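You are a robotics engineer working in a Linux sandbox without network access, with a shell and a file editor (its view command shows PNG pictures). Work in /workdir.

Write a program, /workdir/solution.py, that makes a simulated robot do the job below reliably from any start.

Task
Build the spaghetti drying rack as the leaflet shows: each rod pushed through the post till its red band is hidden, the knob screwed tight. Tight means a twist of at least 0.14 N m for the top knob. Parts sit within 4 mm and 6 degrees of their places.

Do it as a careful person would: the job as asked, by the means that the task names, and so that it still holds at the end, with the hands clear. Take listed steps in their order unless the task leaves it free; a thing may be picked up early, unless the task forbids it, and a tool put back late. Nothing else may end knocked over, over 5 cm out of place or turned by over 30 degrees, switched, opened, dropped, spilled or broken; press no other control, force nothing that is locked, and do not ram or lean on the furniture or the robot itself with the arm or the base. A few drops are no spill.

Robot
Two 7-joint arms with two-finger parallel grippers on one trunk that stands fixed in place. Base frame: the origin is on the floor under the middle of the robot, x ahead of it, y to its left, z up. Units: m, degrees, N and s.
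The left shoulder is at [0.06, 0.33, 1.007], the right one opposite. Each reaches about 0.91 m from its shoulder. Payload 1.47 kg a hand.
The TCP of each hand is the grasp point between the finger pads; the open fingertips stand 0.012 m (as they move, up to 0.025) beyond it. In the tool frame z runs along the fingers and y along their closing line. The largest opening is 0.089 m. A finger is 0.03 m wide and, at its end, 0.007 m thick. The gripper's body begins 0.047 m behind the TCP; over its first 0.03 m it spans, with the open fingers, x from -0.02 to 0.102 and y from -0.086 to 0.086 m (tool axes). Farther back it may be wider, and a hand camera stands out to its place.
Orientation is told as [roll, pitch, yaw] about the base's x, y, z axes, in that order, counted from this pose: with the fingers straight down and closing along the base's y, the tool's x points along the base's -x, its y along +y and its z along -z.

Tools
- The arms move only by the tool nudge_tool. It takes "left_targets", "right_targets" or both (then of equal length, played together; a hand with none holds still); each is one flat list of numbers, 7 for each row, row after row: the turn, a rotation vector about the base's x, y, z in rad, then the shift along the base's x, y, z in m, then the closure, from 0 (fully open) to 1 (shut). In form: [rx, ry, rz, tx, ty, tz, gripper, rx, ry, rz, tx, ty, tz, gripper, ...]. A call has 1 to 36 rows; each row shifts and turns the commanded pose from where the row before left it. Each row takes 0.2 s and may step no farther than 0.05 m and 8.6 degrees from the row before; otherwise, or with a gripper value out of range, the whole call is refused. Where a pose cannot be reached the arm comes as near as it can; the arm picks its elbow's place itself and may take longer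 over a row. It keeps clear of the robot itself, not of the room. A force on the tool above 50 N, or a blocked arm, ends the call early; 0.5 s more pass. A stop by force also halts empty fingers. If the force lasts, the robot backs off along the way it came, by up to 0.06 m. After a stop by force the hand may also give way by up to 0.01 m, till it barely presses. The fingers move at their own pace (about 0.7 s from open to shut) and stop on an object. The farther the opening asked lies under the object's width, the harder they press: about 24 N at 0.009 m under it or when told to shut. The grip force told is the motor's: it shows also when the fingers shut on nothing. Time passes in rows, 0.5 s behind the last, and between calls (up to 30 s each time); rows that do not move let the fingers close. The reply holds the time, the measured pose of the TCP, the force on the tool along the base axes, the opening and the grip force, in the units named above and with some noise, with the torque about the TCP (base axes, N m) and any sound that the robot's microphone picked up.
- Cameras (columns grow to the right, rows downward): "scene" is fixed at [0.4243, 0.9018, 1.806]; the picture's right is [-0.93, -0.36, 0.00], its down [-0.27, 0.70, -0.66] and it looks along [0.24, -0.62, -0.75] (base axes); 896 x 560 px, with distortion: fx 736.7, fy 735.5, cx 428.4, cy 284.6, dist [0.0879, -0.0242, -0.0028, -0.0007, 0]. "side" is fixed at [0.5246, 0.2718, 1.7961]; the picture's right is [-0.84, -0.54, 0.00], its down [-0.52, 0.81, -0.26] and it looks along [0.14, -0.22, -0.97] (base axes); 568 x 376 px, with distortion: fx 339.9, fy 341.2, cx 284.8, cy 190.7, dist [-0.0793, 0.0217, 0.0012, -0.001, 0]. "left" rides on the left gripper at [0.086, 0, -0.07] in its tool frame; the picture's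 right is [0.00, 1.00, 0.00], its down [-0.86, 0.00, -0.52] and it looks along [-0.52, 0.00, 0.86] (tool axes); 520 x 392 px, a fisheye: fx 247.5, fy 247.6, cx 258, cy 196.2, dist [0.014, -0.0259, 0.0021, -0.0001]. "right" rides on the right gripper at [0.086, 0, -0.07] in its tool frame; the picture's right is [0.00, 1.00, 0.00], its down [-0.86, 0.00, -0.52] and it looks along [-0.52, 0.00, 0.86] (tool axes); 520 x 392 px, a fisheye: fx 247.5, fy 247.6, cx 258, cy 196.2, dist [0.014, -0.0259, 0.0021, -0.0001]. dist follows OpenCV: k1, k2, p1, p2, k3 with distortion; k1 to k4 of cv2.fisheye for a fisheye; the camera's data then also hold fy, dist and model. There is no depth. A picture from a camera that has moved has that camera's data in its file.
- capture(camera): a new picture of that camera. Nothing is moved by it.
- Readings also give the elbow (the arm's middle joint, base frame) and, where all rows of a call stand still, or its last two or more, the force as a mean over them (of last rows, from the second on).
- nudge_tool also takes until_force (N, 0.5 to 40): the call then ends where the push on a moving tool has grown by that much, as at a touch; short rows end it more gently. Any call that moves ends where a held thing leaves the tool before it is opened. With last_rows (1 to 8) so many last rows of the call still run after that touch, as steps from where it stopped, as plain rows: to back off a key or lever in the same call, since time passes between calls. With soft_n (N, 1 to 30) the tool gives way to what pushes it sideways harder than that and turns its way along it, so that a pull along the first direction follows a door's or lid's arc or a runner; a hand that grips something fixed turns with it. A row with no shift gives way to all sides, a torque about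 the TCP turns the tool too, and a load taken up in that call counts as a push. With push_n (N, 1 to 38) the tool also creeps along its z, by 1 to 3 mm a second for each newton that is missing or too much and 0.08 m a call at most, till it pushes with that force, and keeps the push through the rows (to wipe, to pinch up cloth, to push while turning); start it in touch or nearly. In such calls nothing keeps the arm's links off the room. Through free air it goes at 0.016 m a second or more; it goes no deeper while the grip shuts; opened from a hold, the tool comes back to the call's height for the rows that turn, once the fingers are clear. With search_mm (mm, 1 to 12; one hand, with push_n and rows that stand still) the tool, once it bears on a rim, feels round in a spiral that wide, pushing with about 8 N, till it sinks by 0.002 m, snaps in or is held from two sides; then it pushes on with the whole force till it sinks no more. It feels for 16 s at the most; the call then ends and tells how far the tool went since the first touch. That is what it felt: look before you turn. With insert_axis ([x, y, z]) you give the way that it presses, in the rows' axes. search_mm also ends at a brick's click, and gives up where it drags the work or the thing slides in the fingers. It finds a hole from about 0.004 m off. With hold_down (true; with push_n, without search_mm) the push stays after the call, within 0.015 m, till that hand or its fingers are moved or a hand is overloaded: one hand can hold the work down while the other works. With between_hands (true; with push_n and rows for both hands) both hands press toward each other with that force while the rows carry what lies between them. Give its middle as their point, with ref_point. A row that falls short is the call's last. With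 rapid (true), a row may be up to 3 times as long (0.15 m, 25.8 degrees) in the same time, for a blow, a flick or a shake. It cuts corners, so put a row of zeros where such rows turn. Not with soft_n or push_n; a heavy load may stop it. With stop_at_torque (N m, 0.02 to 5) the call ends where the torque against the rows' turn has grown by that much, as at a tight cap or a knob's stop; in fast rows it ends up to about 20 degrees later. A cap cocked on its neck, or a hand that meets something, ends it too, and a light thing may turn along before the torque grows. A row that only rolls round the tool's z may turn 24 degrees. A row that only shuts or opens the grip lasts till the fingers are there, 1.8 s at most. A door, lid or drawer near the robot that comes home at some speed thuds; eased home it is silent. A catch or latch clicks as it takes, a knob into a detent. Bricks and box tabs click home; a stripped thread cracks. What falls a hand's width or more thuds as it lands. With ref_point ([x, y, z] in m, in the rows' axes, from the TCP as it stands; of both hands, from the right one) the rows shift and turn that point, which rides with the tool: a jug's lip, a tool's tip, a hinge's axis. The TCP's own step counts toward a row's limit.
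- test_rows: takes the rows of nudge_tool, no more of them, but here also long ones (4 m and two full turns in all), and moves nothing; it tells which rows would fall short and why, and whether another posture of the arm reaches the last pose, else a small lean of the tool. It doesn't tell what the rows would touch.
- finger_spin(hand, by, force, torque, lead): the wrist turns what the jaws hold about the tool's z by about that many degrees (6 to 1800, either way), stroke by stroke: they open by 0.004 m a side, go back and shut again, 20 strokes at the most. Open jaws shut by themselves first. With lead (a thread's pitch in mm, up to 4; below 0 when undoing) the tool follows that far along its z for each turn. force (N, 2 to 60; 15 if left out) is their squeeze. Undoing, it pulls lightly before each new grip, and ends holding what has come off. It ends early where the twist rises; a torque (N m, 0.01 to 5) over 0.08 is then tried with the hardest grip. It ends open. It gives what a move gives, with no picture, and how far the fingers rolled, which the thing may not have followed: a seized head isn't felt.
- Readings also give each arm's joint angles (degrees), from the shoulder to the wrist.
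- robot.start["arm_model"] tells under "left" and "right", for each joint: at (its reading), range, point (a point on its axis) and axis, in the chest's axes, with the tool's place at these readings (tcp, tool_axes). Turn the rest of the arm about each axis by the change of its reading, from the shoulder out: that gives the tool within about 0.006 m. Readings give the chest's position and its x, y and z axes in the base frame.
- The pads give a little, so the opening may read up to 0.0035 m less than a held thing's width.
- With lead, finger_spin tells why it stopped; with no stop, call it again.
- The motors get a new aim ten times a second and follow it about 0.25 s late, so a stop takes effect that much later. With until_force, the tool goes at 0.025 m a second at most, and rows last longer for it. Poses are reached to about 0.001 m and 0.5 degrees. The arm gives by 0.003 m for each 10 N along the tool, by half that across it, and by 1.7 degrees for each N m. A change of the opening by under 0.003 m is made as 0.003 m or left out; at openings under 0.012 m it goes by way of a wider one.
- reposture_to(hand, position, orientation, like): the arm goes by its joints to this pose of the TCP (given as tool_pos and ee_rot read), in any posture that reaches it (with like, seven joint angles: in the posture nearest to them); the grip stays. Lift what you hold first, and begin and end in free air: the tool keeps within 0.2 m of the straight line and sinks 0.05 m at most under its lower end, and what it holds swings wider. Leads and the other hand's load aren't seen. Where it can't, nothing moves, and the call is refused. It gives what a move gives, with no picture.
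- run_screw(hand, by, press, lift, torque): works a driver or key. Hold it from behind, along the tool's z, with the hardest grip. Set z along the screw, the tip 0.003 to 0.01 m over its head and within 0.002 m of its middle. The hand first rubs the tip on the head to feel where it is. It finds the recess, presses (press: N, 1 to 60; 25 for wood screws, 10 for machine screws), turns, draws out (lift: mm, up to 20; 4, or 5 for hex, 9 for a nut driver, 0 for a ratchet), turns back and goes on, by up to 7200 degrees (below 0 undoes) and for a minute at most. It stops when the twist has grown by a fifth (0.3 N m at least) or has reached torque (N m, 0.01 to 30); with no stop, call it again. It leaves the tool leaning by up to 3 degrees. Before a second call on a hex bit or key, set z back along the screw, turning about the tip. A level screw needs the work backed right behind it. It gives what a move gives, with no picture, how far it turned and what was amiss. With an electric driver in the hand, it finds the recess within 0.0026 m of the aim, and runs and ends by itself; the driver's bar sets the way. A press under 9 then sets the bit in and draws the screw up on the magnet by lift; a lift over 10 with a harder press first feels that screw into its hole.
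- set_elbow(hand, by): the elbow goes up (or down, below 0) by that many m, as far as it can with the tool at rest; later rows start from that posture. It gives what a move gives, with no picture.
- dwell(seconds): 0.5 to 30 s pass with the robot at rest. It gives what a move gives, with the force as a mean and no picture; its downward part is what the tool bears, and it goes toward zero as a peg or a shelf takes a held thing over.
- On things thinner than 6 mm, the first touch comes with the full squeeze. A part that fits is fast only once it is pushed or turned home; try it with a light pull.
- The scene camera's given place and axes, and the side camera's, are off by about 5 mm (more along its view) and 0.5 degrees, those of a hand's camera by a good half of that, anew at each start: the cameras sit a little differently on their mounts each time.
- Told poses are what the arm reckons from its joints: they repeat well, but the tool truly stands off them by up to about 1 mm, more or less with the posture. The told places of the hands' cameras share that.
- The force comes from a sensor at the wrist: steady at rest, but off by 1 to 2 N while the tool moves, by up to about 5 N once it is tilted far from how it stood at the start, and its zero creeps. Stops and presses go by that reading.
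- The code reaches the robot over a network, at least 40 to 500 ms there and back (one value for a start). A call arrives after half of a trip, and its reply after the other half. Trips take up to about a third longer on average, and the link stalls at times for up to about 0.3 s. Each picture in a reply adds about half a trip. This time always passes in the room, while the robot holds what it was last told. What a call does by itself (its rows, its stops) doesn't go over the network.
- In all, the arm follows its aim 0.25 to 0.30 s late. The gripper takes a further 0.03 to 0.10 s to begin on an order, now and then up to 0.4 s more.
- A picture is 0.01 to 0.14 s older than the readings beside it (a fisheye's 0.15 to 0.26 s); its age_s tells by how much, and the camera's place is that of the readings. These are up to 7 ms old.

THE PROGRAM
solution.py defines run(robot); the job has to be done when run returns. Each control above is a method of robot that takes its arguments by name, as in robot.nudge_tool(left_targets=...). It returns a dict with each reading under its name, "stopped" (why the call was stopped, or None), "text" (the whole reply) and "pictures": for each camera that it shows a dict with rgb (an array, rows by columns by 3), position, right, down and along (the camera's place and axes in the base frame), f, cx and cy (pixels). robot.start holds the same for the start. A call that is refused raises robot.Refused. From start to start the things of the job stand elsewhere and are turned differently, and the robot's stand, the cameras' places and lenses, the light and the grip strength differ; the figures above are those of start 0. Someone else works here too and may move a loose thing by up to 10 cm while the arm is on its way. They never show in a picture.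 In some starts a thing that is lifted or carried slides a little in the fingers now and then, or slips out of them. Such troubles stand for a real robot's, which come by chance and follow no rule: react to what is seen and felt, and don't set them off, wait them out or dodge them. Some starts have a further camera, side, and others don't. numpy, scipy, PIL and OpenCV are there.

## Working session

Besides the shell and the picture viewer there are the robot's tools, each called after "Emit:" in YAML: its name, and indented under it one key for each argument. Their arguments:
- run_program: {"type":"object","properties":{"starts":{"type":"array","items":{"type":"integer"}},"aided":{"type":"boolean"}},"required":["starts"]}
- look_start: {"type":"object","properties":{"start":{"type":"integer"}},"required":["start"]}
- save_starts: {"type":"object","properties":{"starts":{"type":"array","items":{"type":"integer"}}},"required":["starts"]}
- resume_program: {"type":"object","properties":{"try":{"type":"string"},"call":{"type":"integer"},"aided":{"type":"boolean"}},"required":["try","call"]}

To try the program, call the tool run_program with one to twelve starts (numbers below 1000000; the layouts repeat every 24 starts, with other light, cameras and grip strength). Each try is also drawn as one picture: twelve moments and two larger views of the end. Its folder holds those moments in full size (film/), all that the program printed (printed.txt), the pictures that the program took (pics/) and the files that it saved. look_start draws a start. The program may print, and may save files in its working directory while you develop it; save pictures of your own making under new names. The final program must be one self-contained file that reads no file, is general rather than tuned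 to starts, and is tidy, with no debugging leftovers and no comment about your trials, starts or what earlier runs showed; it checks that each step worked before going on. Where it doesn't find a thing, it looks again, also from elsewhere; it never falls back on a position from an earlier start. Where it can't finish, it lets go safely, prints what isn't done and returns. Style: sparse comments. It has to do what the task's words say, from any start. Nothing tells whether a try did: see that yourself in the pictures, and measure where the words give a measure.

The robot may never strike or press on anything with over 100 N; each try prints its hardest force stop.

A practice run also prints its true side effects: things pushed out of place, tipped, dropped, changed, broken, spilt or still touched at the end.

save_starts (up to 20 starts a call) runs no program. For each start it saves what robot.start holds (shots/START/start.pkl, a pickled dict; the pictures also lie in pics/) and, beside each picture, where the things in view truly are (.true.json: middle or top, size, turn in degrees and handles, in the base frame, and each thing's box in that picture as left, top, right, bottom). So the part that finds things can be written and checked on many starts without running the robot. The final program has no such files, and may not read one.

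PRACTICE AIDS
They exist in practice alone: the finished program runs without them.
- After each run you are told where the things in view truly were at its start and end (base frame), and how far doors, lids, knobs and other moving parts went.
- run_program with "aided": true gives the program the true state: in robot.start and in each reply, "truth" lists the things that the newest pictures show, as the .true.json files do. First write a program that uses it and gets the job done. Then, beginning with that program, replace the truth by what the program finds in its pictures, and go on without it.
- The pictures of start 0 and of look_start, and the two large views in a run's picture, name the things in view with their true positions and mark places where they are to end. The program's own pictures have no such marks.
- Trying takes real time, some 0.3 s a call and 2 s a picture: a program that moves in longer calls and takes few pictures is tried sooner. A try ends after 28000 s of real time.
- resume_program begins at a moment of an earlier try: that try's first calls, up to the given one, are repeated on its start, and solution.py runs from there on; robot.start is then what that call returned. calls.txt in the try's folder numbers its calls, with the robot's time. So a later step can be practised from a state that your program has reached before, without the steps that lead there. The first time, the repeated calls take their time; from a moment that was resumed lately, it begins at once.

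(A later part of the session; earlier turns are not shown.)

```bash
cd /workdir; sed -n 115,180p src/f_work.py; sed -n 300,415p src/g_job.py; sed -n 665,922p src/g_job.py
```

```text
    def find_route(self, hand, goal):
        """The first route that is free and within the arm's reach."""
        start = self.aim[hand]
        routes = [[b for a, b in zip([start] + route, route) if norm(step_between(a, b)) > 1e-6] or [goal]
                  for route in self.routes(hand, start, goal)]
        for room in (0.015, 0.006, 0.002):
            for i, route in enumerate(routes):
                if route and self.is_free(hand, [start] + route, room, floor=0.02):
                    if self.can_follow(hand, route):
                        return route
                    routes[i] = None
        raise Failed(f'no free way for the {hand} hand')

    def travel(self, hand, goal, speed=SPEED):
        """Goes to the goal, and by another route from where a joint comes to its end."""
        for retries in (2, 1, 0):
            route = self.find_route(hand, goal)
            try:
                return self.go(hand, *route, speed=speed)
            except Failed:
                if self.stopped or not retries:
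                    raise

    def approach(self, hand, goal):
        """Takes an empty hand to the goal, by way of its lookout if the arm's posture calls for that."""
        if self.strained(hand):
            self.go_home(hand)
        try:
            self.travel(hand, goal)
        except Failed:
            self.go_home(hand)
            self.relax(hand)
            self.travel(hand, goal)

    def withdraw(self, hand):
        """Backs an empty hand away from what is between its fingers."""
        now = self.aim[hand]
        ways = [now @ shift(z=-0.06), shift(z=0.06) @ now, shift(z=0.03) @ now @ shift(z=-0.05), shift(z=0.22) @ now]
        ways.sort(key=lambda way: -round(min(0.004, *(self.clearance(hand, p) for p in between(now, way))), 3))
        for way in ways:
            if self.clearance(hand, way) > 0.01 and self.is_free(hand, [now, way], 0) and self.can_follow(hand, [way]):
                self.feel(hand, (way - now)[:3, 3], 8, step=0.005)
                return

    def go_home(self, hand):
        """Takes the hand to its lookout, with the joints away from their ends."""
        roll = self.joints(hand)[6] * self.chains[hand].roll_sense
        unwound = self.aim[hand] @ turn(EZ, -0.8 * roll)
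        if abs(roll) > 140 and min(self.clearance(hand, pose) for pose in between(self.aim[hand], unwound)) > 0.01:
            self.move(hand, unwound)
        try:
            self.travel(hand, HOME[hand])
        except Failed:
            return self.relax(hand)
        if self.strained(hand):
            self.relax(hand)

    def relax(self, hand):
        """Changes the arm's posture high above everything, since the hand swings wide on that way."""
        up = at_height(self.aim[hand], ALOFT)
        if self.is_free(hand, [self.aim[hand], up], 0.008):
            self.move(hand, up)
        if self.tool(hand)[2, 3] > ALOFT - 0.05:
            self.repose(hand, at_height(HOME[hand], ALOFT))
        self.travel(hand, HOME[hand])

        return next((grasp for grasp in grasps if self.can_take(LEFT, post, grasp, 0.056)), None)

    def stand_post(self):
        post = self.part(Post)
        grasp = self.post_grasp(post)
        if grasp is None:
            grasps = [axis_grasp(post, 0.14 - sense * offset, sense, tilt, 0.012)
                      for offset in (0, 0.06) for tilt in (0, 25, 45) for sense in (1, -1)]
            return self.bring(post, grasps, 0.056, LEFT, self.post_grasp)
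        need = wrap(BUILD_YAW - 90 - azimuth((self.base.pose @ grasp)[:3, 2]), 180)
        if abs(need) > 22:
            return self.turn_cross(need)
        self.make_way(LEFT)
        self.take(LEFT, post, [grasp], 0.056)
        flip = min((0, 180), key=lambda a: abs(azimuth((self.base.pose @ turn(EZ, a) @ grasp)[:3, 2]) + 45))

        def seat():
            return self.base.pose @ shift(z=FOOT_H) @ turn(EZ, flip)

        def both_views():
            return reconcile([self.look(hand) for hand in HANDS], [self.base, post], [STANDING_FOOT, HELD])

        def sight():
            self.travel(RIGHT, beside)
            views = both_views()
            self.check_hold(post, views)
            self.fit_rack(views, reach=2)
            flanking = [view for sides in FLANKS for view in self.close_views(RIGHT, seat()[:3, 3], 1, sides=sides)]
            return tenon_error(views[1:] + flanking, post, self.base) * (1, 1, 0)

        beside = hand_at(self.base.at + 0.075 * EZ - 0.14 * bearing(50), 50, 68)
        self.travel(LEFT, shift(z=0.065) @ seat() @ inv(post.pose))
        self.travel(RIGHT, beside)
        self.fit_rack(both_views(), reach=5)
        self.lower_in(post, seat, TENON_H, (0, 0, -TENON_H), sight)
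        self.let_go(post)
        self.grip(LEFT, 0.07)
        self.withdraw(LEFT)
        views = both_views()
        self.fit_rack(views, reach=5)
        self.loose.remove(post)
        seen = self.see_post(views)
        if not seen:
            self.loose.append(post)
            raise Failed('the post does not stand in the feet')
        for hand in (RIGHT, LEFT):
            self.go_home(hand)

    def see_post(self, views):
        seat = self.base.pose @ shift(z=FOOT_H)
        post = Body(Post(seated=True), seat)
        fit(views, [post], [give((1, 1, 3), (1.5, 1.5, 3))], [self.base], reach=5)
        if post.score > 0.55 and angle(post.axis, EZ) < 4 and norm(post.at - seat[:3, 3]) < 0.004:
            self.post = self.add(post)
        return self.post is post

    def over_post(self, heading, height):
        return hand_at(self.post_top() + height * EZ, heading)

    def grip_height(self):
        """Where to take the post, from its top: deep, but above the rods that lie across the fingers."""
        return -0.012 if self.post.shape.filled < RODS - 2 else -0.004

    def hold_post(self, heading):
        """Takes the post by its top, with the camera towards heading."""
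        self.grip(LEFT, 0.06)
        if norm(self.aim[LEFT][:3, 3] - self.post_top()) > 0.025:
            self.approach(LEFT, self.over_post(heading, 0.05))
            self.fit_rack([self.look(LEFT)], reach=5)
        self.go(LEFT, self.over_post(heading, self.grip_height()), speed=0.08)
        self.fit_rack([self.look(LEFT)])
        self.go(LEFT, self.over_post(heading, self.grip_height()), speed=0.05)
        if not Post.grips[0] < self.grip(LEFT) < Post.grips[1]:
            raise Failed('the fingers missed the post')

    def spin_rack(self, degrees, lift=0.0):
        """Turns the hand that holds the post, rising by lift to ease the feet; gives how far the rack followed."""
        top, start, yaw = self.post_top(), self.aim[LEFT], azimuth(self.base.axis)
        crept = (self.base.at - self.site) * (1, 1, 0)
        back = -unit(crept) * np.clip(0.5 * (norm(crept) - 0.004), 0, 0.004)
        shares = np.linspace(0, 1, int(abs(degrees) / 3) + 2)
        poses = [frame(s * back + lift * (0.3 + 0.7 * s) * EZ) @ turn(EZ, degrees * s, top) @ start for s in shares]
        end = frame(back) @ turn(EZ, degrees, top) @ start
        if not self.play(LEFT, poses + [poses[-1]] + [end] * (3 if lift else 1)):
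            raise Failed('the rack does not turn')
        views, tries = [self.look(LEFT)], []
        self.seat_post()
        for a in degrees - np.sign(degrees) * np.arange(-2, abs(degrees) + 3, 3):
            tries.append([Body(self.base.shape, frame(back / 2) @ turn(EZ, a, self.base.at) @ self.base.pose),
                          Body(self.post.shape, frame(back) @ turn(EZ, a, top) @ self.post.pose)])
            fit(views, tries[-1], [STANDING_FOOT, SEATED_POST], reach=4)
        base, post = max(tries, key=lambda pair: pair[0].score + pair[1].score)
        posts = [Body(post.shape, post.pose @ turn(EZ, play)) for play in (0, -4, 4)]
        for post in posts:
            fit(views, [post], [SEATED_POST], [base], reach=4)
        self.base.pose, self.post.pose, self.lead = base.pose, best_of(posts).pose, np.sign(degrees) * POST_PLAY
        self.fit_rack(views)
        return wrap(azimuth(self.base.axis) - yaw)

    def turn_rack(self, line):
        """Turns the rack until the direction line() lies along the rods' heading, and keeps hold of it."""
        for _ in range(10):
            need = wrap(ROD_HEADING - azimuth(line()), 180)
            swing = wrap(azimuth(self.aim[LEFT][:3, 0]) - ROD_HEADING)
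            too_deep = self.aim[LEFT][2, 3] < self.post_top()[2] + self.grip_height() - 0.005
            if self.closure[LEFT] < 1 or abs(swing + need) > 20 or too_deep:
                need += np.sign(need) * POST_LAG * (abs(need) > 5)
                swing = np.clip(-1.3 * need, -60, 36)
                self.hold_post(ROD_HEADING + swing)
            if abs(need) <= 5:
                return
            degrees = np.clip(need, -20 - swing, 20 - swing)
            if abs(self.spin_rack(degrees, self.lift)) < abs(degrees) / 2 - POST_LAG:
                self.lift = 0.005
        raise Failed('the rack does not turn')

                self.centre_rod(k, attempt // 2 + 1 - self.checks_due)
        raise Failed('a rod stays off centre')

    def side_view(self):
        """The right hand's pose with its camera level with the post's top."""
        return hand_at(self.post_top() - 0.25 * bearing(ROD_HEADING), ROD_HEADING, 100) @ shift(-0.086, 0, 0.07)

    def way_to_stud(self, knob):
        """The way from the held knob's mouth to the stud's tip, seen from above and from the side."""
        views = [self.look(hand) for hand in HANDS]
        self.check_hold(knob, views)
        self.fit_rack(views)
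        above, beside = (stud_offset(view, self.post, knob, self.bodies) for view in views)
        first, second = (unit(np.cross(EZ, self.post_top() - view.pose[:3, 3])) for view in views)
        return np.linalg.solve([first, second, EZ], [above @ first, beside @ second, beside[2]])

    def set_knob(self):
        if self.foot_hold() is None:
            self.turn_for_hold()
        self.draw_rack()
        knob = self.ready_knob()
        self.make_way(LEFT)
        self.take(LEFT, knob, [self.knob_grasp(knob)], 0.056)
        self.travel(LEFT, facing(self.post.pose @ shift(z=POST_H + STUD_H + 0.018), knob.pose, 0))
        self.travel(RIGHT, self.side_view())
        self.way_to_stud(knob)
        self.go(LEFT, facing(self.post.pose @ shift(z=POST_H + STUD_H + 0.005), knob.pose, 0), speed=0.05)
        for offset in 0.9 * SEARCH:
            for _ in range(4):
                miss = self.way_to_stud(knob) + offset
                if norm(miss[:2]) < 0.0003:
                    break
                self.home_in(LEFT, frame(miss) @ self.tool(LEFT), knob.at, within=0.0002, free=-EZ)
            self.feel(LEFT, (0, 0, miss[2] - 0.009), 4, step=0.002)
            if self.way_to_stud(knob)[2] > 0.003:
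                self.let_go(knob)
                self.knob = self.add(knob)
                return
            self.go(LEFT, shift(z=0.004) @ self.tool(LEFT), speed=0.04)
        raise Failed('the knob does not go on its stud')

    def foot_end(self, arm):
        heading = azimuth(self.base.axis) + arm
        return hand_at(self.base.at - 0.118 * bearing(heading) + 0.021 * EZ, heading, 66, 0.018)

    def foot_hold(self):
        """The arm of the feet whose end the right hand can take, as its angle from the lower foot."""
        for arm in sorted((0, 90, 180, 270), key=lambda arm: abs(wrap(azimuth(self.base.axis) + arm - FOOT_HEADING))):
            back = frame(-0.06 * bearing(azimuth(self.base.axis) + arm))
            poses = [self.foot_end(arm), back @ self.foot_end(arm)]
            if all(self.fits(RIGHT, pose, 0.07) for pose in poses) and self.reaches(RIGHT, *poses):
                return arm
        return None

    def turn_for_hold(self):
        """Turns the rack until a foot points to where the right hand has room."""
        self.make_way(LEFT)
        need = wrap(FOOT_HEADING - 5 - azimuth(self.base.axis), 90)
        self.hold_post(azimuth(self.hole(RODS - 1)[:3, 2]))
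        self.spin_rack(need + np.sign(need) * POST_LAG, self.lift)
        self.rest(LEFT)

    def hold_feet(self):
        """Takes the end of a foot with the right hand, so that the rack cannot turn; gives the way back."""
        self.grip(RIGHT, 0.07)
        arm = self.foot_hold()
        if arm is None:
            raise Failed('the feet are out of reach')
        back = -0.06 * bearing(azimuth(self.base.axis) + arm)
        self.travel(RIGHT, frame(back + 0.03 * EZ) @ self.foot_end(arm))
        self.fit_rack([self.look(hand) for hand in HANDS])
        self.go(RIGHT, frame(back + 0.03 * EZ) @ self.foot_end(arm), speed=0.08)
        self.feel(RIGHT, -0.028 * EZ, 8, step=0.005)
        if self.feel(RIGHT, -back, 8, step=0.005) or not Cross.grips[0] < self.grip(RIGHT) < Cross.grips[1]:
            raise Failed('the fingers missed the foot')
        return frame(back + 0.004 * EZ)

    def draw_rack(self):
        """Draws the rack nearer by a foot if the left hand would fall short above the stud."""
        inward = unit((self.chains[LEFT].shoulder - self.base.at) * (1, 1, 0))
        ways = np.arange(0, 0.05, 0.004)
        short = next((way for way in ways if self.reaches(LEFT, frame(way * inward) @ self.over_post(0, 0.08))), 0.05)
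        if short:
            self.make_way(RIGHT)
            back, start = self.hold_feet(), self.tool(RIGHT)
            self.feel(RIGHT, (short + 0.008) * inward, 12, step=0.003)
            for body in self.built:
                body.pose = frame((self.tool(RIGHT) - start)[:3, 3] * (1, 1, 0)) @ body.pose
            self.grip(RIGHT, 0.07)
            self.go(RIGHT, back @ self.aim[RIGHT], speed=0.08)
            self.go_home(RIGHT)
            self.fit_rack([self.look(hand) for hand in HANDS], reach=8)

    def tighten_knob(self):
        height = self.knob.at[2] - self.post_top()[2] + KNOB_GRIP
        if norm(self.aim[LEFT][:3, 3] - self.over_post(0, height)[:3, 3]) > 0.01:
            self.grip(LEFT, 0.06)
            self.travel(LEFT, self.over_post(0, height + 0.028))
        back = self.hold_feet()
        self.fit_rack([self.look(LEFT)])
        for _ in range(8):
            self.go(LEFT, self.over_post(azimuth(self.aim[LEFT][:3, 0]), max(height, KNOB_GRIP)), speed=0.04)
            self.call('finger_spin', hand=LEFT, by=720, lead=1.0, torque=1.5 * TIGHT)
            self.aim[LEFT], self.closure[LEFT] = self.tool(LEFT), 1 - self.width(LEFT) / OPEN
            height, twisted = self.aim[LEFT][2, 3] - self.post_top()[2], 'rose to the torque' in self.text
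            if twisted:
                break
        self.grip(LEFT, 0.056)
        self.grip(RIGHT, 0.07)
        self.go(RIGHT, back @ self.aim[RIGHT], speed=0.08)
        self.move(LEFT, self.over_post(azimuth(self.aim[LEFT][:3, 0]), height + 0.035), speed=0.08)
        self.travel(RIGHT, self.side_view())
        views = [self.look(hand) for hand in HANDS]
        self.fit_rack(views)
        self.see_knob(views)
        if not (twisted and self.knob and stud_offset(views[1], self.post, self.knob, self.bodies)[2] > STUD_H - 0.002):
            raise Failed('the knob is not screwed down')
        self.tight, self.checks_due = True, 2

    def see_knob(self, views):
        """Looks for the knob on the stud."""
        if self.knob:
            self.built.remove(self.knob)
        knob = Body(Knob(), self.post.pose @ shift(z=POST_H + 0.003))
        fit(views, [knob], [give((2, 2, 5), (2, 2, 0.1))], self.bodies, reach=5)
        self.knob = self.add(knob) if knob.score > 0.5 else None

    def survey(self, thorough):
        """Finds out afresh how far the rack is built and where the other parts lie."""
        views = [self.look(camera) for camera in (*HANDS, 'scene')]
        if self.base:
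            self.find_rack(views)
        points = self.lost[-2:] + [np.array([0.68, y, 0]) for y in (0.3, -0.3) if thorough]
        for point in points:
            hand = LEFT if point[1] > 0 else RIGHT
            views += self.close_views(hand, np.array([min(point[0], 0.75), point[1], self.table]), 2, depth=0.2)
            self.go_home(hand)
        if self.base and isinstance(self.base.shape, LowerFoot):
            self.see_cross(views)
        elif self.base and not self.post:
            self.see_post(views)
        elif self.post and self.post.shape.filled < RODS:
            self.see_rod(views)
        elif self.post and not self.tight:
            self.approach(RIGHT, self.side_view())
            self.see_knob([self.look(RIGHT)])
            self.go_home(RIGHT)
        done = (self.base, self.base and isinstance(self.base.shape, Cross), self.post, self.knob)
        kinds = [kind for kind, built in zip((*BARS, Knob), done) if not built]
        self.loose, self.lost = self.parts((Rod, *kinds)), []
        if self.loose:
            fit(views, self.loose, [resting_give(body) for body in self.loose], self.built)
        self.loose = [body for body in self.loose if body.score > 0.6]
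        self.find_loose(views, [kind() for kind in kinds])
        for reach in (6, 3) if self.loose else ():
            fit(views, self.loose, [resting_give(body) for body in self.loose], self.built, reach)
        self.sift_loose()

    def sees_rack(self, views):
        try:
            self.fit_rack(views, reach=8)
        except Failed:
            return False
        return all(body.score > 0.35 for body in (self.base, self.post) if body)

    def find_rack(self, views):
        """Finds what is built again, also where it has been shifted or has come apart."""
        if self.sees_rack(views):
            return
        found = isinstance(self.base.shape, Cross) and find_bars(views, self.table, [self.base.shape], [])
        if found:
            turned = wrap(azimuth(found[0].axis) - azimuth(self.base.axis), 90 if self.post else 180)
            move = frame((found[0].at - self.base.at) * (1, 1, 0)) @ turn(EZ, turned, self.base.at)
            for body in self.built:
                body.pose = move @ body.pose
            self.site = self.base.at
        if self.post:
            self.post.pose = upright(self.base.at + FOOT_H * EZ, azimuth(self.post.pose[:3, 0]))
        if self.sees_rack(views) or self.post and self.post.shape.filled:
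            return
        self.base, self.post = self.base if found else None, None
        self.built = [self.base] if found else []

    def prepare(self):
        if self.bare is None:
            self.first_look()
        if not self.parts(Knob):
            self.survey(thorough=True)
        self.choose_site()

    def leaflet_step(self):
        if not self.base:
            return 'the lower foot', self.lay_lower_foot
        if isinstance(self.base.shape, LowerFoot):
            return 'the upper foot', self.cross_upper_foot
        if not self.post:
            return 'the post', self.stand_post
        if self.checks_due:
            return f'centring the rods up to rod {self.post.shape.filled}', self.centre_rods
        if self.post.shape.filled < RODS:
            return f'rod {self.post.shape.filled + 1}', self.push_rod
        if not self.knob:
            return 'the knob', self.set_knob
        return ('tightening the knob', self.tighten_knob) if not self.tight else (None, None)

    def next_step(self):
        """The knob is readied while there is room for that, but put off as long as other parts hem it in."""
        if self.site is None:
            return 'finding the parts', self.prepare
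        name, step = self.leaflet_step()
        chore = f'standing the knob up before {name}'
        awkward = any(knob.axis[2] < 0.7 or not self.handy(knob.at) for knob in self.parts(Knob))
        return (chore, self.ready_knob) if awkward and not self.rods_in() and self.tries[chore] < 3 else (name, step)

    def clear_hands(self):
        for hand in (RIGHT, LEFT):
            try:
                self.free_hand(hand)
            except self.mishaps as trouble:
                print(f'Clearing the hands: {trouble}.')

    def build(self):
        """Works through the leaflet; after a step that failed it frees the hands and looks again."""
        troubles = 0
        while True:
            name, step = self.next_step()
            self.tries[name] += 1
            if step is None or self.tries[name] > 10:
                return name
            try:
                step()
                troubles = 0
            except self.mishaps as trouble:
                print(f'Trouble with {name}: {trouble}.')
                troubles += 1
                self.clear_hands()
                if troubles % 4 == 0 and not self.base:
                    self.bare = self.site = None
                try:
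                    if self.bare is not None:
                        self.survey(thorough=troubles > 1)
                except self.mishaps as trouble:
                    print(f'Looking again: {trouble}.')


def run(robot):
    job = Job(robot)
    try:
        left = job.build()
    finally:
        job.clear_hands()
    crooked = [k + 1 for k, off in enumerate(job.post.shape.rods if job.post else ()) if abs(off) > 0.003]
    if crooked:
        print(f'Not done: rods {crooked} are off centre.')
    if left:
        print(f'Not done: {left} and what follows it.')
    if not left and not crooked:
        print('The rack is built and the knob is tight.')
```

```bash
cd /workdir; for s in 269 270 272 266; do echo == $s; cat runs/047_start$s/printed.txt | cut -c1-200 | head -50; wc -l runs/047_start$s/calls.txt; ls runs/047_start$s/pics | wc -l; done; head -5 runs/047_start269/calls.txt | cut -c1-300
```

```text
== 269
Trouble with the knob: the left hand did not arrive (stopped in row 11 (left hand): the held thing left the tool; the commanded pose is now the measured one).
Trouble with the knob: the knob is not in sight.
Trouble with the knob: the knob is not in sight.
Trouble with the knob: the knob is not in sight.
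Trouble with the knob: the knob is not in sight.
Trouble with the knob: the knob is not in sight.
Trouble with the knob: the knob is not in sight.
Trouble with the knob: the knob is not in sight.
Trouble with the knob: the knob is not in sight.
Trouble with the knob: the knob is not in sight.
Not done: the knob and what follows it.
932 runs/047_start269/calls.txt
454
== 270
Trouble with rod 2: the right hand did not arrive (stopped in row 6 (right hand): the held thing left the tool; the commanded pose is now the measured one).
Trouble with rod 5: the right hand did not arrive (stopped in row 6 (right hand): the held thing left the tool; the commanded pose is now the measured one).
Trouble with the knob: the left hand did not arrive (stopped in row 17 (left hand): the held thing left the tool; the commanded pose is now the measured one).
Trouble with the knob: the knob is not in sight.
Trouble with the knob: the knob is not in sight.
Trouble with the knob: the knob is not in sight.
Trouble with the knob: the knob is not in sight.
Trouble with the knob: the knob is not in sight.
Trouble with the knob: the knob is not in sight.
Trouble with the knob: the knob is not in sight.
Trouble with the knob: the knob is not in sight.
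Trouble with the knob: the knob is not in sight.
Not done: the knob and what follows it.
1121 runs/047_start270/calls.txt
502
== 272
Trouble with standing the knob up before the lower foot: the left hand did not arrive (stopped in row 11 (left hand): the held thing left the tool; the commanded pose is now the measured one).
Trouble with the knob: the knob is not in sight.
Trouble with the knob: the knob is not in sight.
Trouble with the knob: the knob is not in sight.
Trouble with the knob: the knob is not in sight.
Trouble with the knob: the knob is not in sight.
Trouble with the knob: the knob is not in sight.
Trouble with the knob: the knob is not in sight.
Trouble with the knob: the knob is not in sight.
Trouble with the knob: the knob is not in sight.
Trouble with the knob: the knob is not in sight.
Not done: the knob and what follows it.
1029 runs/047_start272/calls.txt
470
== 266
Trouble with the upper foot: the left hand did not arrive (stopped in row 4 (left hand): the held thing left the tool; the commanded pose is now the measured one).
Trouble with the upper foot: the upper foot does not go in.
Trouble with the upper foot: the upper foot does not go in.
Trouble with the upper foot: the upper foot does not go in.
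Trouble with the upper foot: the upper foot does not go in.
Trouble with the upper foot: the upper foot does not go in.
Trouble with the upper foot: the upper foot is not in sight.
Trouble with the upper foot: the left hand did not arrive (out of reach).
Trouble with rod 1: no free way for the left hand.
Trouble with rod 1: no free way for the left hand.
Trouble with rod 1: no free way for the left hand.
Trouble with rod 1: no free way for the left hand.
Trouble with rod 1: no free way for the left hand.
Trouble with rod 1: no free way for the left hand.
Trouble with rod 1: no free way for the left hand.
Trouble with rod 1: no free way for the left hand.
Trouble with rod 1: no free way for the left hand.
Trouble with rod 1: no free way for the left hand.
Not done: rod 1 and what follows it.
2405 runs/047_start266/calls.txt
518
1 3.0 s reposture_to
2 7.2 s reposture_to
3 7.7 s capture
4 8.4 s capture
5 9.1 s capture
```

```bash
cd /workdir; ls runs/047_start269/pics | grep png | awk -F_ '$1>=625 && $1<=662' | tr '\n' ' '; echo; sed -n 620,660p runs/047_start269/calls.txt | tr '\n' ';'; echo; ls runs/047_start270/pics | grep png | awk -F_ '$1>=815 && $1<=850' | tr '\n' ' '; echo; sed -n 815,848p runs/047_start270/calls.txt | tr '\n' ';'; echo;  ls runs/047_start272/pics | grep png | awk -F_ '$1>=30 && $1<=172' | tr '\n' ' '; echo; sed -n 60,172p runs/047_start272/calls.txt | tr '\n' ';'
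```

```text
628_left.png 631_left.png 635_left.png 637_left.png 642_left.png 653_left.png 654_right.png 655_scene.png 658_left.png 661_left.png 
620 1079.6 s nudge_tool;621 1085.2 s test_rows;622 1086.8 s nudge_tool;623 1087.8 s nudge_tool;624 1088.1 s test_rows;625 1089.5 s nudge_tool;626 1090.5 s nudge_tool;627 1091.0 s capture;628 1091.8 s capture;629 1092.4 s capture;630 1092.9 s test_rows;631 1095.5 s nudge_tool;632 1096.1 s capture;633 1096.5 s test_rows;634 1100.1 s nudge_tool;635 1100.7 s capture;636 1101.1 s test_rows;637 1104.3 s nudge_tool;638 1104.6 s test_rows;639 1107.8 s nudge_tool;640 1108.4 s capture;641 1108.8 s test_rows;642 1112.4 s nudge_tool;643 1113.0 s capture;644 1113.4 s test_rows;645 1117.2 s nudge_tool;646 1117.5 s test_rows;647 1121.9 s nudge_tool;648 1122.5 s capture;649 1123.0 s test_rows;650 1127.3 s nudge_tool;651 1129.9 s nudge_tool;652 1131.0 s reposture_to;653 1131.3 s test_rows;654 1133.9 s nudge_tool;655 1140.9 s test_rows;656 1142.3 s nudge_tool;657 1143.3 s nudge_tool;658 1143.6 s test_rows;659 1145.0 s nudge_tool;660 1146.0 s nudge_tool;
818_left.png 821_left.png 825_left.png 827_left.png 832_left.png 843_left.png 844_right.png 845_scene.png 848_left.png 
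815 1384.1 s nudge_tool;816 1384.7 s capture;817 1385.3 s capture;818 1386.0 s capture;819 1386.5 s test_rows;820 1389.4 s nudge_tool;821 1390.0 s capture;822 1390.4 s test_rows;823 1394.1 s nudge_tool;824 1394.7 s capture;825 1395.1 s test_rows;826 1398.4 s nudge_tool;827 1398.7 s test_rows;828 1401.9 s nudge_tool;829 1402.4 s capture;830 1402.9 s test_rows;831 1406.5 s nudge_tool;832 1407.1 s capture;833 1407.5 s test_rows;834 1411.3 s nudge_tool;835 1411.7 s test_rows;836 1416.1 s nudge_tool;837 1416.7 s capture;838 1417.1 s test_rows;839 1421.5 s nudge_tool;840 1424.2 s nudge_tool;841 1425.3 s reposture_to;842 1425.7 s test_rows;843 1428.3 s nudge_tool;844 1436.1 s test_rows;845 1437.5 s nudge_tool;846 1438.5 s nudge_tool;847 1438.8 s test_rows;848 1440.2 s nudge_tool;
072_left.png 084_right.png 087_right.png 092_right.png 103_left.png 107_left.png 112_left.png 114_left.png 120_left.png 128_left.png 139_left.png 142_left.png 147_left.png 149_left.png 155_left.png 167_left.png 168_right.png 169_scene.png 172_left.png 
60 48.7 s test_rows;61 49.0 s test_rows;62 49.4 s test_rows;63 49.8 s test_rows;64 52.6 s nudge_tool;65 53.2 s capture;66 53.7 s test_rows;67 56.6 s nudge_tool;68 59.2 s nudge_tool;69 64.4 s reposture_to;70 64.7 s test_rows;71 67.3 s nudge_tool;72 67.8 s test_rows;73 71.6 s nudge_tool;74 72.2 s capture;75 72.7 s test_rows;76 76.4 s nudge_tool;77 77.0 s capture;78 77.5 s test_rows;79 82.8 s nudge_tool;80 83.4 s capture;81 83.9 s test_rows;82 87.2 s nudge_tool;83 89.8 s nudge_tool;84 91.0 s reposture_to;85 91.3 s test_rows;86 93.9 s nudge_tool;87 124.2 s test_rows;88 127.7 s nudge_tool;89 128.3 s capture;90 128.7 s test_rows;91 132.4 s nudge_tool;92 133.0 s capture;93 136.4 s test_rows;94 140.3 s nudge_tool;95 141.5 s nudge_tool;96 142.1 s capture;97 143.9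 s nudge_tool;98 144.6 s capture;99 146.2 s nudge_tool;100 148.6 s nudge_tool;101 150.6 s nudge_tool;102 152.7 s nudge_tool;103 153.3 s capture;104 153.9 s test_rows;105 154.2 s test_rows;106 162.2 s nudge_tool;107 164.7 s nudge_tool;108 165.0 s test_rows;109 170.4 s nudge_tool;110 171.1 s capture;111 172.7 s nudge_tool;112 175.0 s nudge_tool;113 176.2 s nudge_tool;114 178.5 s nudge_tool;115 178.8 s test_rows;116 182.2 s nudge_tool;117 182.6 s test_rows;118 186.0 s nudge_tool;119 186.6 s capture;120 187.1 s test_rows;121 190.7 s nudge_tool;122 191.4 s capture;123 195.5 s test_rows;124 198.3 s nudge_tool;125 199.4 s nudge_tool;126 200.1 s capture;127 201.9 s nudge_tool;128 202.5 s capture;129 204.1 s nudge_tool;130 206.6 s nudge_tool;131 208.6 s nudge_tool;132 210.0 s nudge_tool;133 210.6 s capture;134 212.7 s nudge_tool;135 213.0 s test_rows;136 216.0 s nudge_tool;137 216.3 s test_rows;138 217.8 s nudge_tool;139 218.8 s nudge_tool;140 220.1 s nudge_tool;141 220.4 s test_rows;142 223.8 s nudge_tool;143 225.5 s nudge_tool;144 226.1 s capture;145 226.8 s capture;146 227.6 s capture;147 228.1 s test_rows;148 231.7 s nudge_tool;149 232.3 s capture;150 232.8 s test_rows;151 236.4 s nudge_tool;152 237.1 s capture;153 237.6 s test_rows;154 240.8 s nudge_tool;155 250.1 s test_rows;156 254.4 s nudge_tool;157 255.6 s nudge_tool;158 256.3 s capture;159 258.1 s nudge_tool;160 258.7 s capture;161 260.4 s nudge_tool;162 262.8 s nudge_tool;163 264.8 s nudge_tool;164 266.9 s nudge_tool;165 267.4 s capture;166 268.0 s test_rows;167 274.0 s nudge_tool;168 274.6 s capture;169 276.7 s nudge_tool;170 278.9 s nudge_tool;171 280.1 s nudge_tool;172 282.3 s nudge_tool;
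```

```bash
cd /workdir; cat > /tmp/mont.py <<'E'
import sys
from PIL import Image, ImageDraw
out=sys.argv[1]; w=int(sys.argv[2]); cols=int(sys.argv[3]); fs=sys.argv[4:]
ims=[]
for f in fs:
    im=Image.open(f).convert('RGB'); h=int(im.height*w/im.width); im=im.resize((w,h),Image.LANCZOS)
    ImageDraw.Draw(im).text((3,3),f.split('/')[-3][-3:]+' '+f.split('/')[-1],fill=(255,255,0)); ims.append(im)
H=max(i.height for i in ims); rows=(len(ims)+cols-1)//cols
M=Image.new('RGB',(w*cols,H*rows))
for i,im in enumerate(ims): M.paste(im,((i%cols)*w,(i//cols)*H))
M.save(out)
E
P=runs/047_start269/pics; Q=runs/047_start270/pics; R=runs/047_start272/pics
python3 /tmp/mont.py dev/v/a.png 440 4 $P/635_left.png $P/637_left.png $P/642_left.png $P/655_scene.png $Q/825_left.png $Q/827_left.png $Q/832_left.png $Q/845_scene.png $R/147_left.png $R/149_left.png $R/155_left.png $R/169_scene.png
```

```text
(no output)
```

View /workdir/dev/v/a.png

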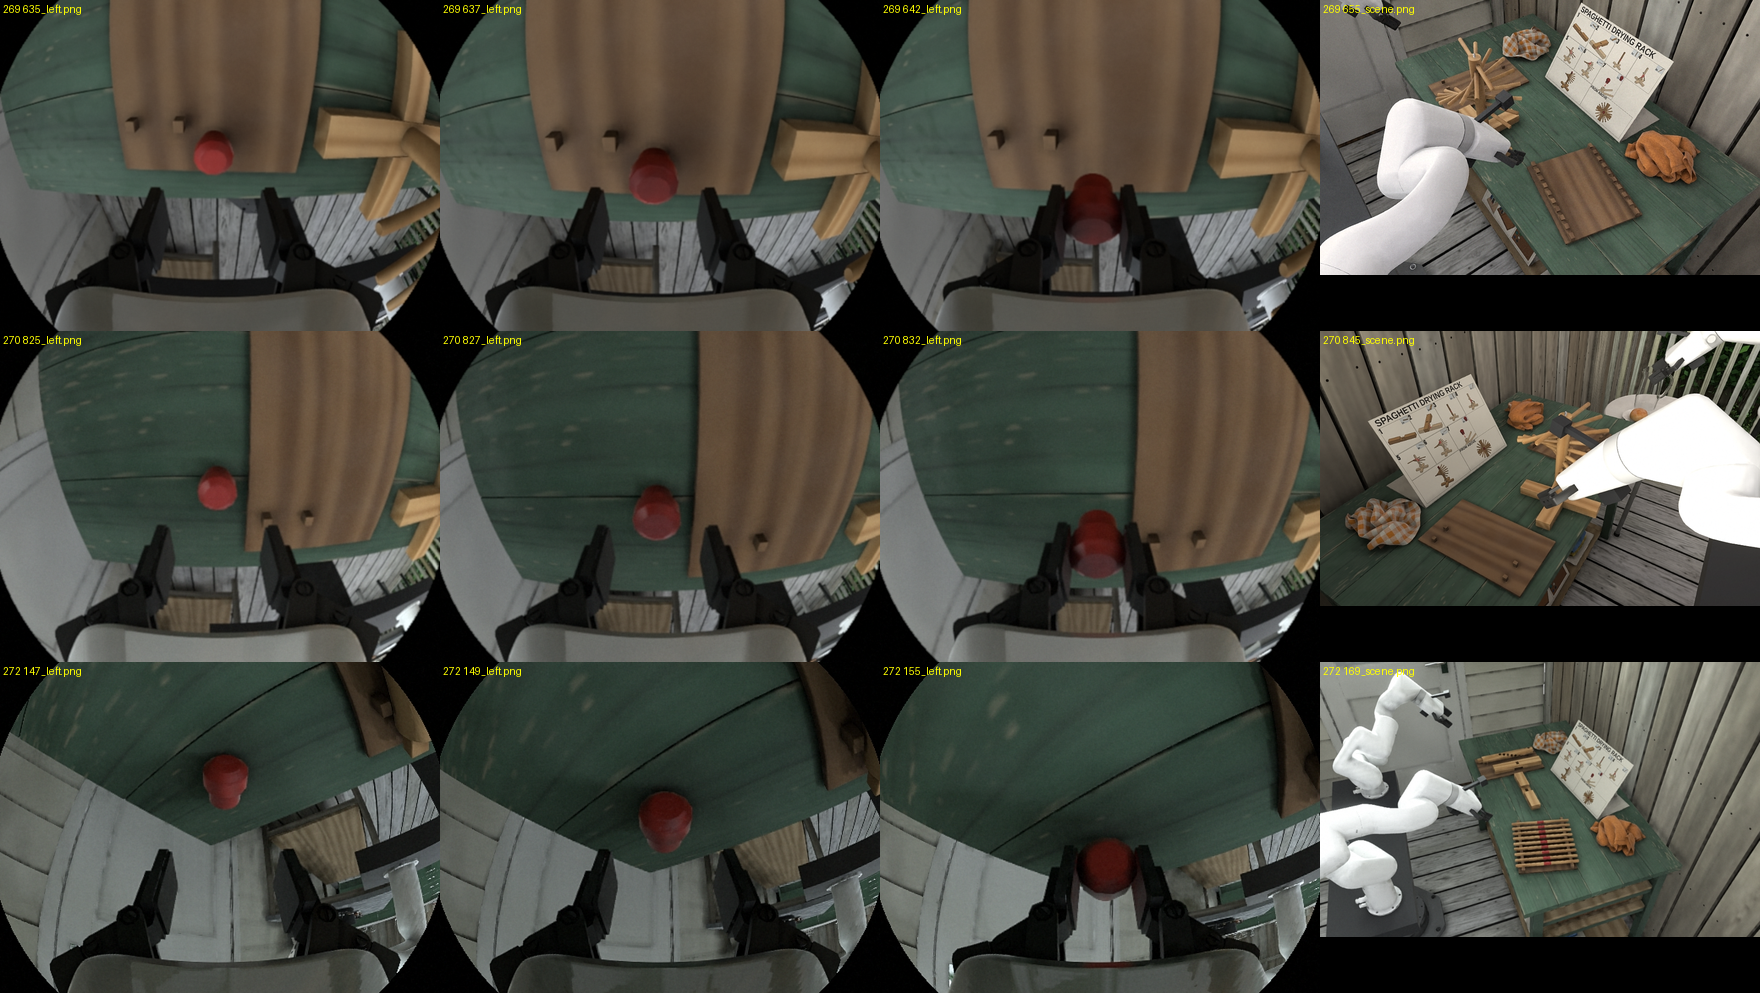

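```bash
cd /workdir; cat dev/devtail.py; cat dev/mk.sh; for r in 03 04; do cat runs/${r}[0-9]_start*/printed.txt | grep -i "left the tool\|slipped" | sed 's/[0-9]\+/N/g; s/:.*left the tool.*/ LEFT/' | sort | uniq -c | sort -rn | head; ls -d runs/${r}[0-9]_start* | wc -l; done
```

```text
# ======== dev helpers
import pickle, time, os
np.set_printoptions(precision=4, suppress=True, linewidth=170)
def untwist(pose):
    return np.r_[pose[:3, 3], Rotation.from_matrix(pose[:3, :3]).as_rotvec()]


def draw(view, bodies, name, others=(), sc=2):
    im = cv2.resize(view.rgb[:, :, ::-1], None, fx=sc, fy=sc, interpolation=cv2.INTER_CUBIC)
    cam = view.pose
    solids = view.solids + [(b.world(view.tools) @ at, half) for b in list(bodies)+list(others) for at, half in b.shape.solids]
    for b in bodies:
        w = b.world(view.tools); e = b.shape.edges(apply(inv(w), cam[:3, 3])); P = apply(w, e[:, :3]); h = hidden(P, cam[:3, 3], solids)
        for u, hh in zip(view.project(P), h):
            if not hh and abs(u).max()<3000:
                c=np.round(u * sc + (sc-1)/2).astype(int)
                if sc>1: cv2.circle(im, tuple(c), 1, (255, 255, 0), -1)
                elif 0<=c[0]<im.shape[1] and 0<=c[1]<im.shape[0]: im[c[1],c[0]]=(255,255,0)
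    if name: cv2.imwrite(name, im)
    return im
def desc(T):
    return f"p{np.round(T[:3,3]*1000,1)} xaz{azimuth(T[:3,0]):.1f} z{np.round(T[:3,2],3)}"
def rel(T):
    v=untwist(T); return f"{np.round(v[:3]*1000,1)}mm {np.round(np.degrees(v[3:]),1)}deg"
def st(A,h,t=''):
    r=A.reading; print(f"{t} t{r['time_s']} {r[h+'_tool_pos']} {r[h+'_ee_rot']} F{r[h+'_contact_force']} T{r[h+'_wrist_torque']} w{r[h+'_width']} g{r[h+'_gripper_force']}", 'STOP' if A.stopped else '')
_look=Arms.look; _call=Arms.call; _n=[0,0]
def look(self,camera):
    n=_n[1]; v=_look(self,camera); _n[0]+=1; self.truth=self.reading.get('truth'); v.n=_n[0]
    if _n[1]>n+1: print(f'  v{v.n} took {_n[1]-n} pictures')
    pickle.dump(dict(camera=camera,pic=self.reading['pictures'][camera],tools=v.tools,widths=v.widths,truth=self.truth,mounts=dict(self.mounts)),open(f'v{_n[0]:03d}.pkl','wb'))
    return v
def call(self,control,**kw):
    _n[1]+=1
    r=_call(self,control,**kw)
    extra=[l for l in self.text.split('\n') if not l.startswith(('left_','right_','chest','time_s')) and 'joints allow' not in l and 'stops so far' not in l and l!=self.stopped and l.strip()]
    if control=='capture': return r
    if (self.stopped and "as much as was asked" not in self.stopped) or extra: print(f"  [call {_n[1]} {control} t{self.reading['time_s']}]",self.stopped or "",extra or "",*[np.round(self.reading[h+"_joint angles"]).astype(int).tolist() for h in HANDS if "reach" in self.text and h+"_targets" in kw])
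    return r
Arms.look=look; Arms.call=call
def loadv(f,mounts=None):
    o=pickle.load(open(f,'rb')); v=View(o['camera'],o['pic'],o['tools'],o['widths'],o['mounts'] if mounts is None else mounts); v.truth=o['truth']; return v
def tru(A,name):
    return [t for t in (A.truth or []) if t['name']==name and 'centre' in t]
def trs(A,*names):
    print('   truth',[(t['name'],t['centre'],t.get('yaw'),t.get('tilt')) for n in names for t in tru(A,n)])
def terr(b,truth,tools):
    n={'feet':'lower foot','post':'rack post','rod':'drying rod','knob':'top knob'}.get(b.shape.name,b.shape.name)
    c=apply(b.world(tools),(0,0,b.shape.middle)); T=[t for t in truth or [] if t['name']==n and 'centre' in t]
    if not T: return '?'
    return np.round(min((c-t['centre'] for t in T),key=norm)*1e3).astype(int).tolist()
_play=Arms.play; _feel=Arms.feel; _ch=Workshop.check_hold; _fr=Job.fit_rack; _rf=Workshop.refit; _cs=Job.choose_site
def feel(self,hand,way,force,step=.004):
    a=self.tool(hand); r=_feel(self,hand,way,force,step); print(f'  feel {hand} {norm(way)*1e3:.0f} went {norm((self.tool(hand)-a)[:3,3])*1e3:.1f} {r} F{self.force(hand)}'); return r
def ch(self,body,views=None):
    old=body.pose
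    try: _ch(self,body,views)
    finally: print(f'  v{_n[0]} hold {body.shape.name} {body.score:.2f} moved {rel(inv(body.pivot())@inv(old)@body.pose@body.pivot())} err {terr(body,self.truth,self.tools())} w{self.width(body.hand)}')
def fr(self,views,reach=3):
    old=[b.pose for b in (self.base,self.post) if b]
    try: _fr(self,views,reach)
    finally: print(f'  v{_n[0]} rack',*[f'{b.score:.2f} {rel(inv(o)@b.pose)} err {terr(b,self.truth,self.tools())};' for b,o in zip((self.base,self.post),old)], f'tilt {angle(self.post.axis,EZ):.1f}' if self.post else '')
def rf(self,views,body,**k):
    old=body.pose
    try: _rf(self,views,body,**k)
    finally: print(f'  v{_n[0]} refit {body.shape.name} {body.score:.2f} {rel(inv(old)@body.pose)} err {terr(body,self.truth,self.tools())}')
def cs(self,*a):
    _cs(self,*a); print('  site',self.site,'room',self.room([b for b in self.loose if isinstance(b.shape,(LowerFoot,Knob))])[0][tuple(np.round((self.site-GRID[0,0])[:2]/CELL).astype(int))])
Arms.feel=feel; Workshop.check_hold=ch; Job.fit_rack=fr; Workshop.refit=rf; Job.choose_site=cs
_sv=Job.survey
def sv(self,thorough):
    try: _sv(self,thorough)
    finally: print(f'  v{_n[0]} survey',[(b.shape.name[:3],round(b.score,2),terr(b,self.truth,self.tools())) for b in self.bodies if b.shape.name!='rod' or b.score<.8], 'rods',sum(b.shape.name=='rod' for b in self.loose))
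Job.survey=sv
import builtins,sys,traceback
_run=run
def run(robot):
    log=open('log.txt','w'); pr=builtins.print; g=globals()
    g['print']=lambda *a,**k:(pr(*a,**k,file=log),log.flush())
    t=time.time()
    try: _run(robot)
    except Exception: print(traceback.format_exc()[-900:])
    print('real',round(time.time()-t)); 
    pr(open('log.txt').read().strip().split('\n')[-2][:200])
_ns=Job.next_step; _bo=band_offset; _sp=Job.spin_rack; _ka=knob_at; _dn=Workshop.draw_near; _so=stud_offset; _mr=Job.measure_rods; _gh=Workshop.go_home; _rp=Arms.repose; _cr=Job.centre_rod; _br=Job.bring; _tr=threaded_rods
def pack(b): return b and (type(b.shape).__name__, getattr(b.shape,'rods',None), getattr(b.shape,'seated',None), b.pose, b.hand)
def unpack(t): return t and Body(Post(t[1],t[2]) if t[0]=='Post' else globals()[t[0]](), t[3], t[4])
KEEP='mounts aim closure came_from table table_edge bare site tight checks_due lift lead lost'.split()
def ns(self):
    r=_ns(self); print('STEP',r[0],self.reading['time_s'],'call',_n[1])
    if self.bare is not None:
        pickle.dump(dict({k:getattr(self,k) for k in KEEP},loose=[pack(b) for b in self.loose],rack=[pack(b) for b in (self.base,self.post,self.knob)],start={k:v for k,v in self.robot.start.items() if k not in('pictures','truth')}),open(f"s{self.reading['time_s']:.0f}.pkl",'wb'))
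    return r
def restore(robot,path):
    S=pickle.load(open(path,'rb')); now=dict(robot.start)
    for k,v in S['start'].items(): robot.start.setdefault(k,v)
    J=Job(robot)
    for k in KEEP: setattr(J,k,S.get(k,getattr(J,k)))
    J.table_edge=GRID[(J.bare[:, abs(GRID[0, :, 1]) < 0.4].mean(1) > 0.5).argmax(), 0, 0]
    J.loose=[unpack(t) for t in S['loose']]; J.base,J.post,J.knob=[unpack(t) for t in S['rack']]; J.built=[b for b in (J.base,J.post,J.knob) if b]
    return J
def true_offs(J):
    T=[t for t in J.truth or [] if 'centre' in t]; p=[t for t in T if t['name']=='rack post']; o=[]
    for k in range(J.post.shape.filled if p else 0):
        h=J.post.pose@hole_frame(k); c=[np.array(t['centre']) for t in T if t['name']=='drying rod' and abs(t['centre'][2]-h[2,3])<.009]
        o.append(round(float((c[0]-p[0]['centre']-J.post.axis*(h[2,3]-p[0]['centre'][2]))@h[:3,2]*1e3),1) if c else None)
    return o
def band_offset(*a):
    r=_bo(*a); print(f'  band {r*1e3:.0f}'); return r
def stud_offset(view,*a):
    r=_so(view,*a); print(f'    stud {view.camera} {np.round(r*1e3,1)}'); return r
def threaded_rods(view,post,known):
    r=_tr(view,post,known); print(f'    v{view.n} rods',*[f'{apply(inv(post.pose@hole_frame(k)),b.at)[2]*1e3:.1f}' if b else '-' for k,b in enumerate(r)]); return r
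def mr(self):
    try: _mr(self)
    finally: print('  offs',np.round(np.array(self.post.shape.rods)*1e3,1),'true',true_offs(self))
def cr(self,k,a):
    print('  centre',k+1); _cr(self,k,a)
def sp(self,d,lift=0):
    a=azimuth(self.post.pose[:3,0])
    try: return _sp(self,d,lift)
    finally: print(f'  spin {d:.0f} lift {lift} -> {wrap(azimuth(self.post.pose[:3,0])-a):.0f}; hand {azimuth(self.aim[LEFT][:3,0]):.0f}')
def knob_at(*a):
    r=_ka(*a); print(f'  knob_at {r.score:.2f} mid {np.round(r.middle,3)} axis {np.round(r.axis,2)}'); return r
def dn(self,body):
    print('  draw_near',body.shape.name,np.round(body.middle,3)); return _dn(self,body)
def br(self,body,*a):
    print('  bring',body.shape.name,np.round(body.middle,3),round(azimuth(body.axis))); return _br(self,body,*a)
def rp(self,hand,goal):
    j=self.joints(hand); r=_rp(self,hand,goal); print('  repose',hand,r,j.astype(int).tolist(),self.joints(hand).astype(int).tolist()); return r
Job.next_step=ns; Job.spin_rack=sp; Workshop.draw_near=dn; Job.measure_rods=mr; Job.centre_rod=cr; Job.bring=br; Arms.repose=rp
_sk=Job.seek_rack; _stp=Job.steady_post; _rr=Job.raise_rod; _sh=Job.shove; _sl=Job.slide_rod
def sk(self,views):
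    o=[(b.pose,b.score) for b in (self.base,self.post)]; _sk(self,views)
    if o[0][0] is not self.base.pose: print('    seek',*[f'{s:.2f}->{b.score:.2f} {np.round((b.at-p[:3,3])*1e3,1)}' for b,(p,s) in zip((self.base,self.post),o)])
def stp(self):
    d=(self.tool(LEFT)-self.aim[LEFT])[:3,3]; _stp(self)
    if norm(d)>.003: print('  steady',np.round(d*1e3,1),np.round((self.tool(LEFT)-self.aim[LEFT])[:3,3]*1e3,1))
def rr(self,o):
    _rr(self,o); print(f'  raise x{self.aim[RIGHT][0,3]:.2f} t{tilt_of(self.aim[RIGHT]):.0f}',self.joints(RIGHT).astype(int).tolist())
def sh(self,rod):
    r=_sh(self,rod); print('  shove',np.round(self.lost[-1:],3),r); return r
def sl(self,rod,idle):
    print(f'  lead {self.lead} seen {self.seen_lead():.1f}'); return _sl(self,rod,idle)
Job.seek_rack=sk; Job.steady_post=stp; Job.raise_rod=rr; Job.shove=sh; Job.slide_rod=sl
#!/bin/sh
# mk.sh [extra files]: builds solution.py from src + extras
cd /workdir; cat src/*.py dev/devtail.py > dev/S.py
if [ $# -gt 0 ]; then cat dev/S.py "$@" > solution.py; else cat src/*.py > solution.py; fi
66
      3 Trouble with rod N LEFT
      2 Trouble with the knob LEFT
      1 Trouble with the upper foot LEFT
      1 Trouble with standing the knob up before the lower foot LEFT
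63
```

```bash
cd /workdir; grep -n "class Knob" -A22 src/b_shapes.py; grep -n "def tip_reach" -A22 src/*.py | cut -c1-170; grep -n "def bare_table" -B12 -A28 src/d_find.py; grep -n "^GRID\|^CELL" src/*.py
```

```text
182:class Knob:
183-    """Origin at the bore's mouth, z towards the head."""
184-    name, colour, axis, middle = 'knob', RED, EZ, KNOB_H / 2
185-    rests, grips = KNOB_R, (0.022, 0.04)
186-    solids = round_bar(0.0125, 0.001, KNOB_H - 0.001) + round_bar(KNOB_R, 0.02, 0.031)
187-
188-    def edges(self, eye):
189-        profile = np.array([(0, 0)] + KNOB_PROFILE + [(0, KNOB_H)])
190-        runs = unit(np.diff(profile, axis=0))
191-        points, tangents, radial = circle(BORE_R, 0, 12)
192-        edges = [outline(points, tangents, -radial, RED, unit(eye - points)[:, 2] < -0.4)]
193-        for (r, z), (r2, z2), before, after in zip(profile[1:], profile[2:], runs, runs[1:]):
194-            if before[0] * after[1] > before[1] * after[0]:
195-                points, tangents, radial = circle(r, z, 40)
196-                n1, n2 = (run[1] * radial - run[0] * EZ for run in (before, after))
197-                f1, f2 = ((unit(eye - points) * n).sum(1) for n in (n1, n2))
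198-                edges.append(outline(points, tangents, n1 + n2, RED, f1 * f2 < 0))
199-            level = (r + after[0] * (eye[2] - z) / max(after[1], 1e-9)) / max(norm(eye[:2]), 1e-9)
200-            for s in (-1, 1) * bool(abs(level) < 0.9):
201-                side = bearing(azimuth(eye) + s * np.degrees(np.arccos(level)))
202-                points = np.linspace(r * side + z * EZ, r2 * side + z2 * EZ, int((z2 - z) / 0.002) + 2)[1:-1]
203-                edges.append(outline(points, after[0] * side + after[1] * EZ, side, RED, slice(None)))
204-        return np.vstack(edges)
src/a_geom.py:97:def tip_reach(width):
src/a_geom.py-98-    """How far the fingertips stand beyond the TCP."""
src/a_geom.py-99-    return np.sqrt(0.055 ** 2 - (width / 2 - 0.009) ** 2) - 0.030
src/a_geom.py-100-
src/a_geom.py-101-
src/a_geom.py-102-def hole_frame(k):
src/a_geom.py-103-    """Hole k in the post's frame; z runs through the hole and y up the post."""
src/a_geom.py-104-    return lying((0, 0, HOLE_0 + k * HOLE_PITCH), HOLE_YAW + k * HOLE_TURN)
src/a_geom.py-105-
31-
32-def part_level(views):
33-    """The height at which the views agree best on where there is wood; blurred first, as the rods repeat."""
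34-    def agreement(z, blur):
35-        maps = np.array([woodness(top_down(view, z, step=2)) for view in views]) ** 2
36-        maps += [cv2.blur(wood, (blur, blur)) - wood for wood in np.nan_to_num(maps)]
37-        maps = maps[:, np.isfinite(maps).sum(0) >= 2]
38-        return np.nanmin(maps, 0).sum() / np.nanmax(maps, 0).sum()
39-    coarse = max(np.arange(0.62, 0.9, 0.02), key=lambda z: agreement(z, 5))
40-    return max(coarse + np.arange(-0.015, 0.016, 0.005), key=lambda z: agreement(z, 1))
41-
42-
43:def bare_table(views, z):
44-    """The cells at which some view shows the table's green."""
45-    ahead = (abs(GRID[..., 0] - 0.7) < 0.2) & (abs(GRID[..., 1]) < 0.6)
46-    bare = np.zeros(GRID.shape[:2], bool)
47-    for view in views:
48-        colour = top_down(view, z)
49-        green = (colour[..., 1] - colour[..., 0]) / (colour.sum(-1) + 10)
50-        bare |= green > max(np.nanpercentile(np.r_[green[ahead], 0], 90) - 0.045, 0.02)
51-    bare = cv2.morphologyEx(cv2.medianBlur(bare.astype(np.uint8), 5), cv2.MORPH_CLOSE, np.ones((5, 5)))
52-    return bare > 0
53-
54-
55-def footprint(body, margin):
56-    """The cells under a body."""
57-    cells = np.zeros(GRID.shape[:2], bool)
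58-    for at, half in placed(body.pose, UpperFoot.solids if isinstance(body.shape, LowerFoot) else body.shape.solids):
59-        cells |= (abs(apply(inv(at), GRID + at[2, 3] * EZ)) < half + margin).all(-1)
60-    return cells
61-
62-
63-def bar_scores(image, length, width, margin, yaws=YAWS):
64-    """For each yaw and cell, how much brighter a rectangle there is than its border."""
65-    r = np.arange(-int(length / 2 / CELL) - 8, int(length / 2 / CELL) + 9) * CELL
66-    offsets, scores = np.stack(np.meshgrid(r, r, 0, indexing='ij'), -1)[:, :, 0], []
67-    for yaw in yaws:
68-        u, v = abs(offsets @ bearing(yaw)) - length / 2, abs(offsets @ bearing(yaw + 90)) - width / 2
69-        inner = np.clip(0.5 - np.maximum(u, v) / CELL, 0, 1)
70-        sides, ends = (u < 0) & (v > CELL / 2) & (v < margin), (v < 0) & (u > CELL / 2) & (u < margin)
71-        kernel = inner / inner.sum() - 0.7 * sides / sides.sum() - 0.3 * ends / ends.sum()
src/d_find.py:5:CELL = 0.003
src/d_find.py:6:GRID = np.stack(np.meshgrid(np.arange(0.35, 1.1, CELL), np.arange(-0.75, 0.75, CELL), 0, indexing='ij'), -1)[:, :, 0]
```

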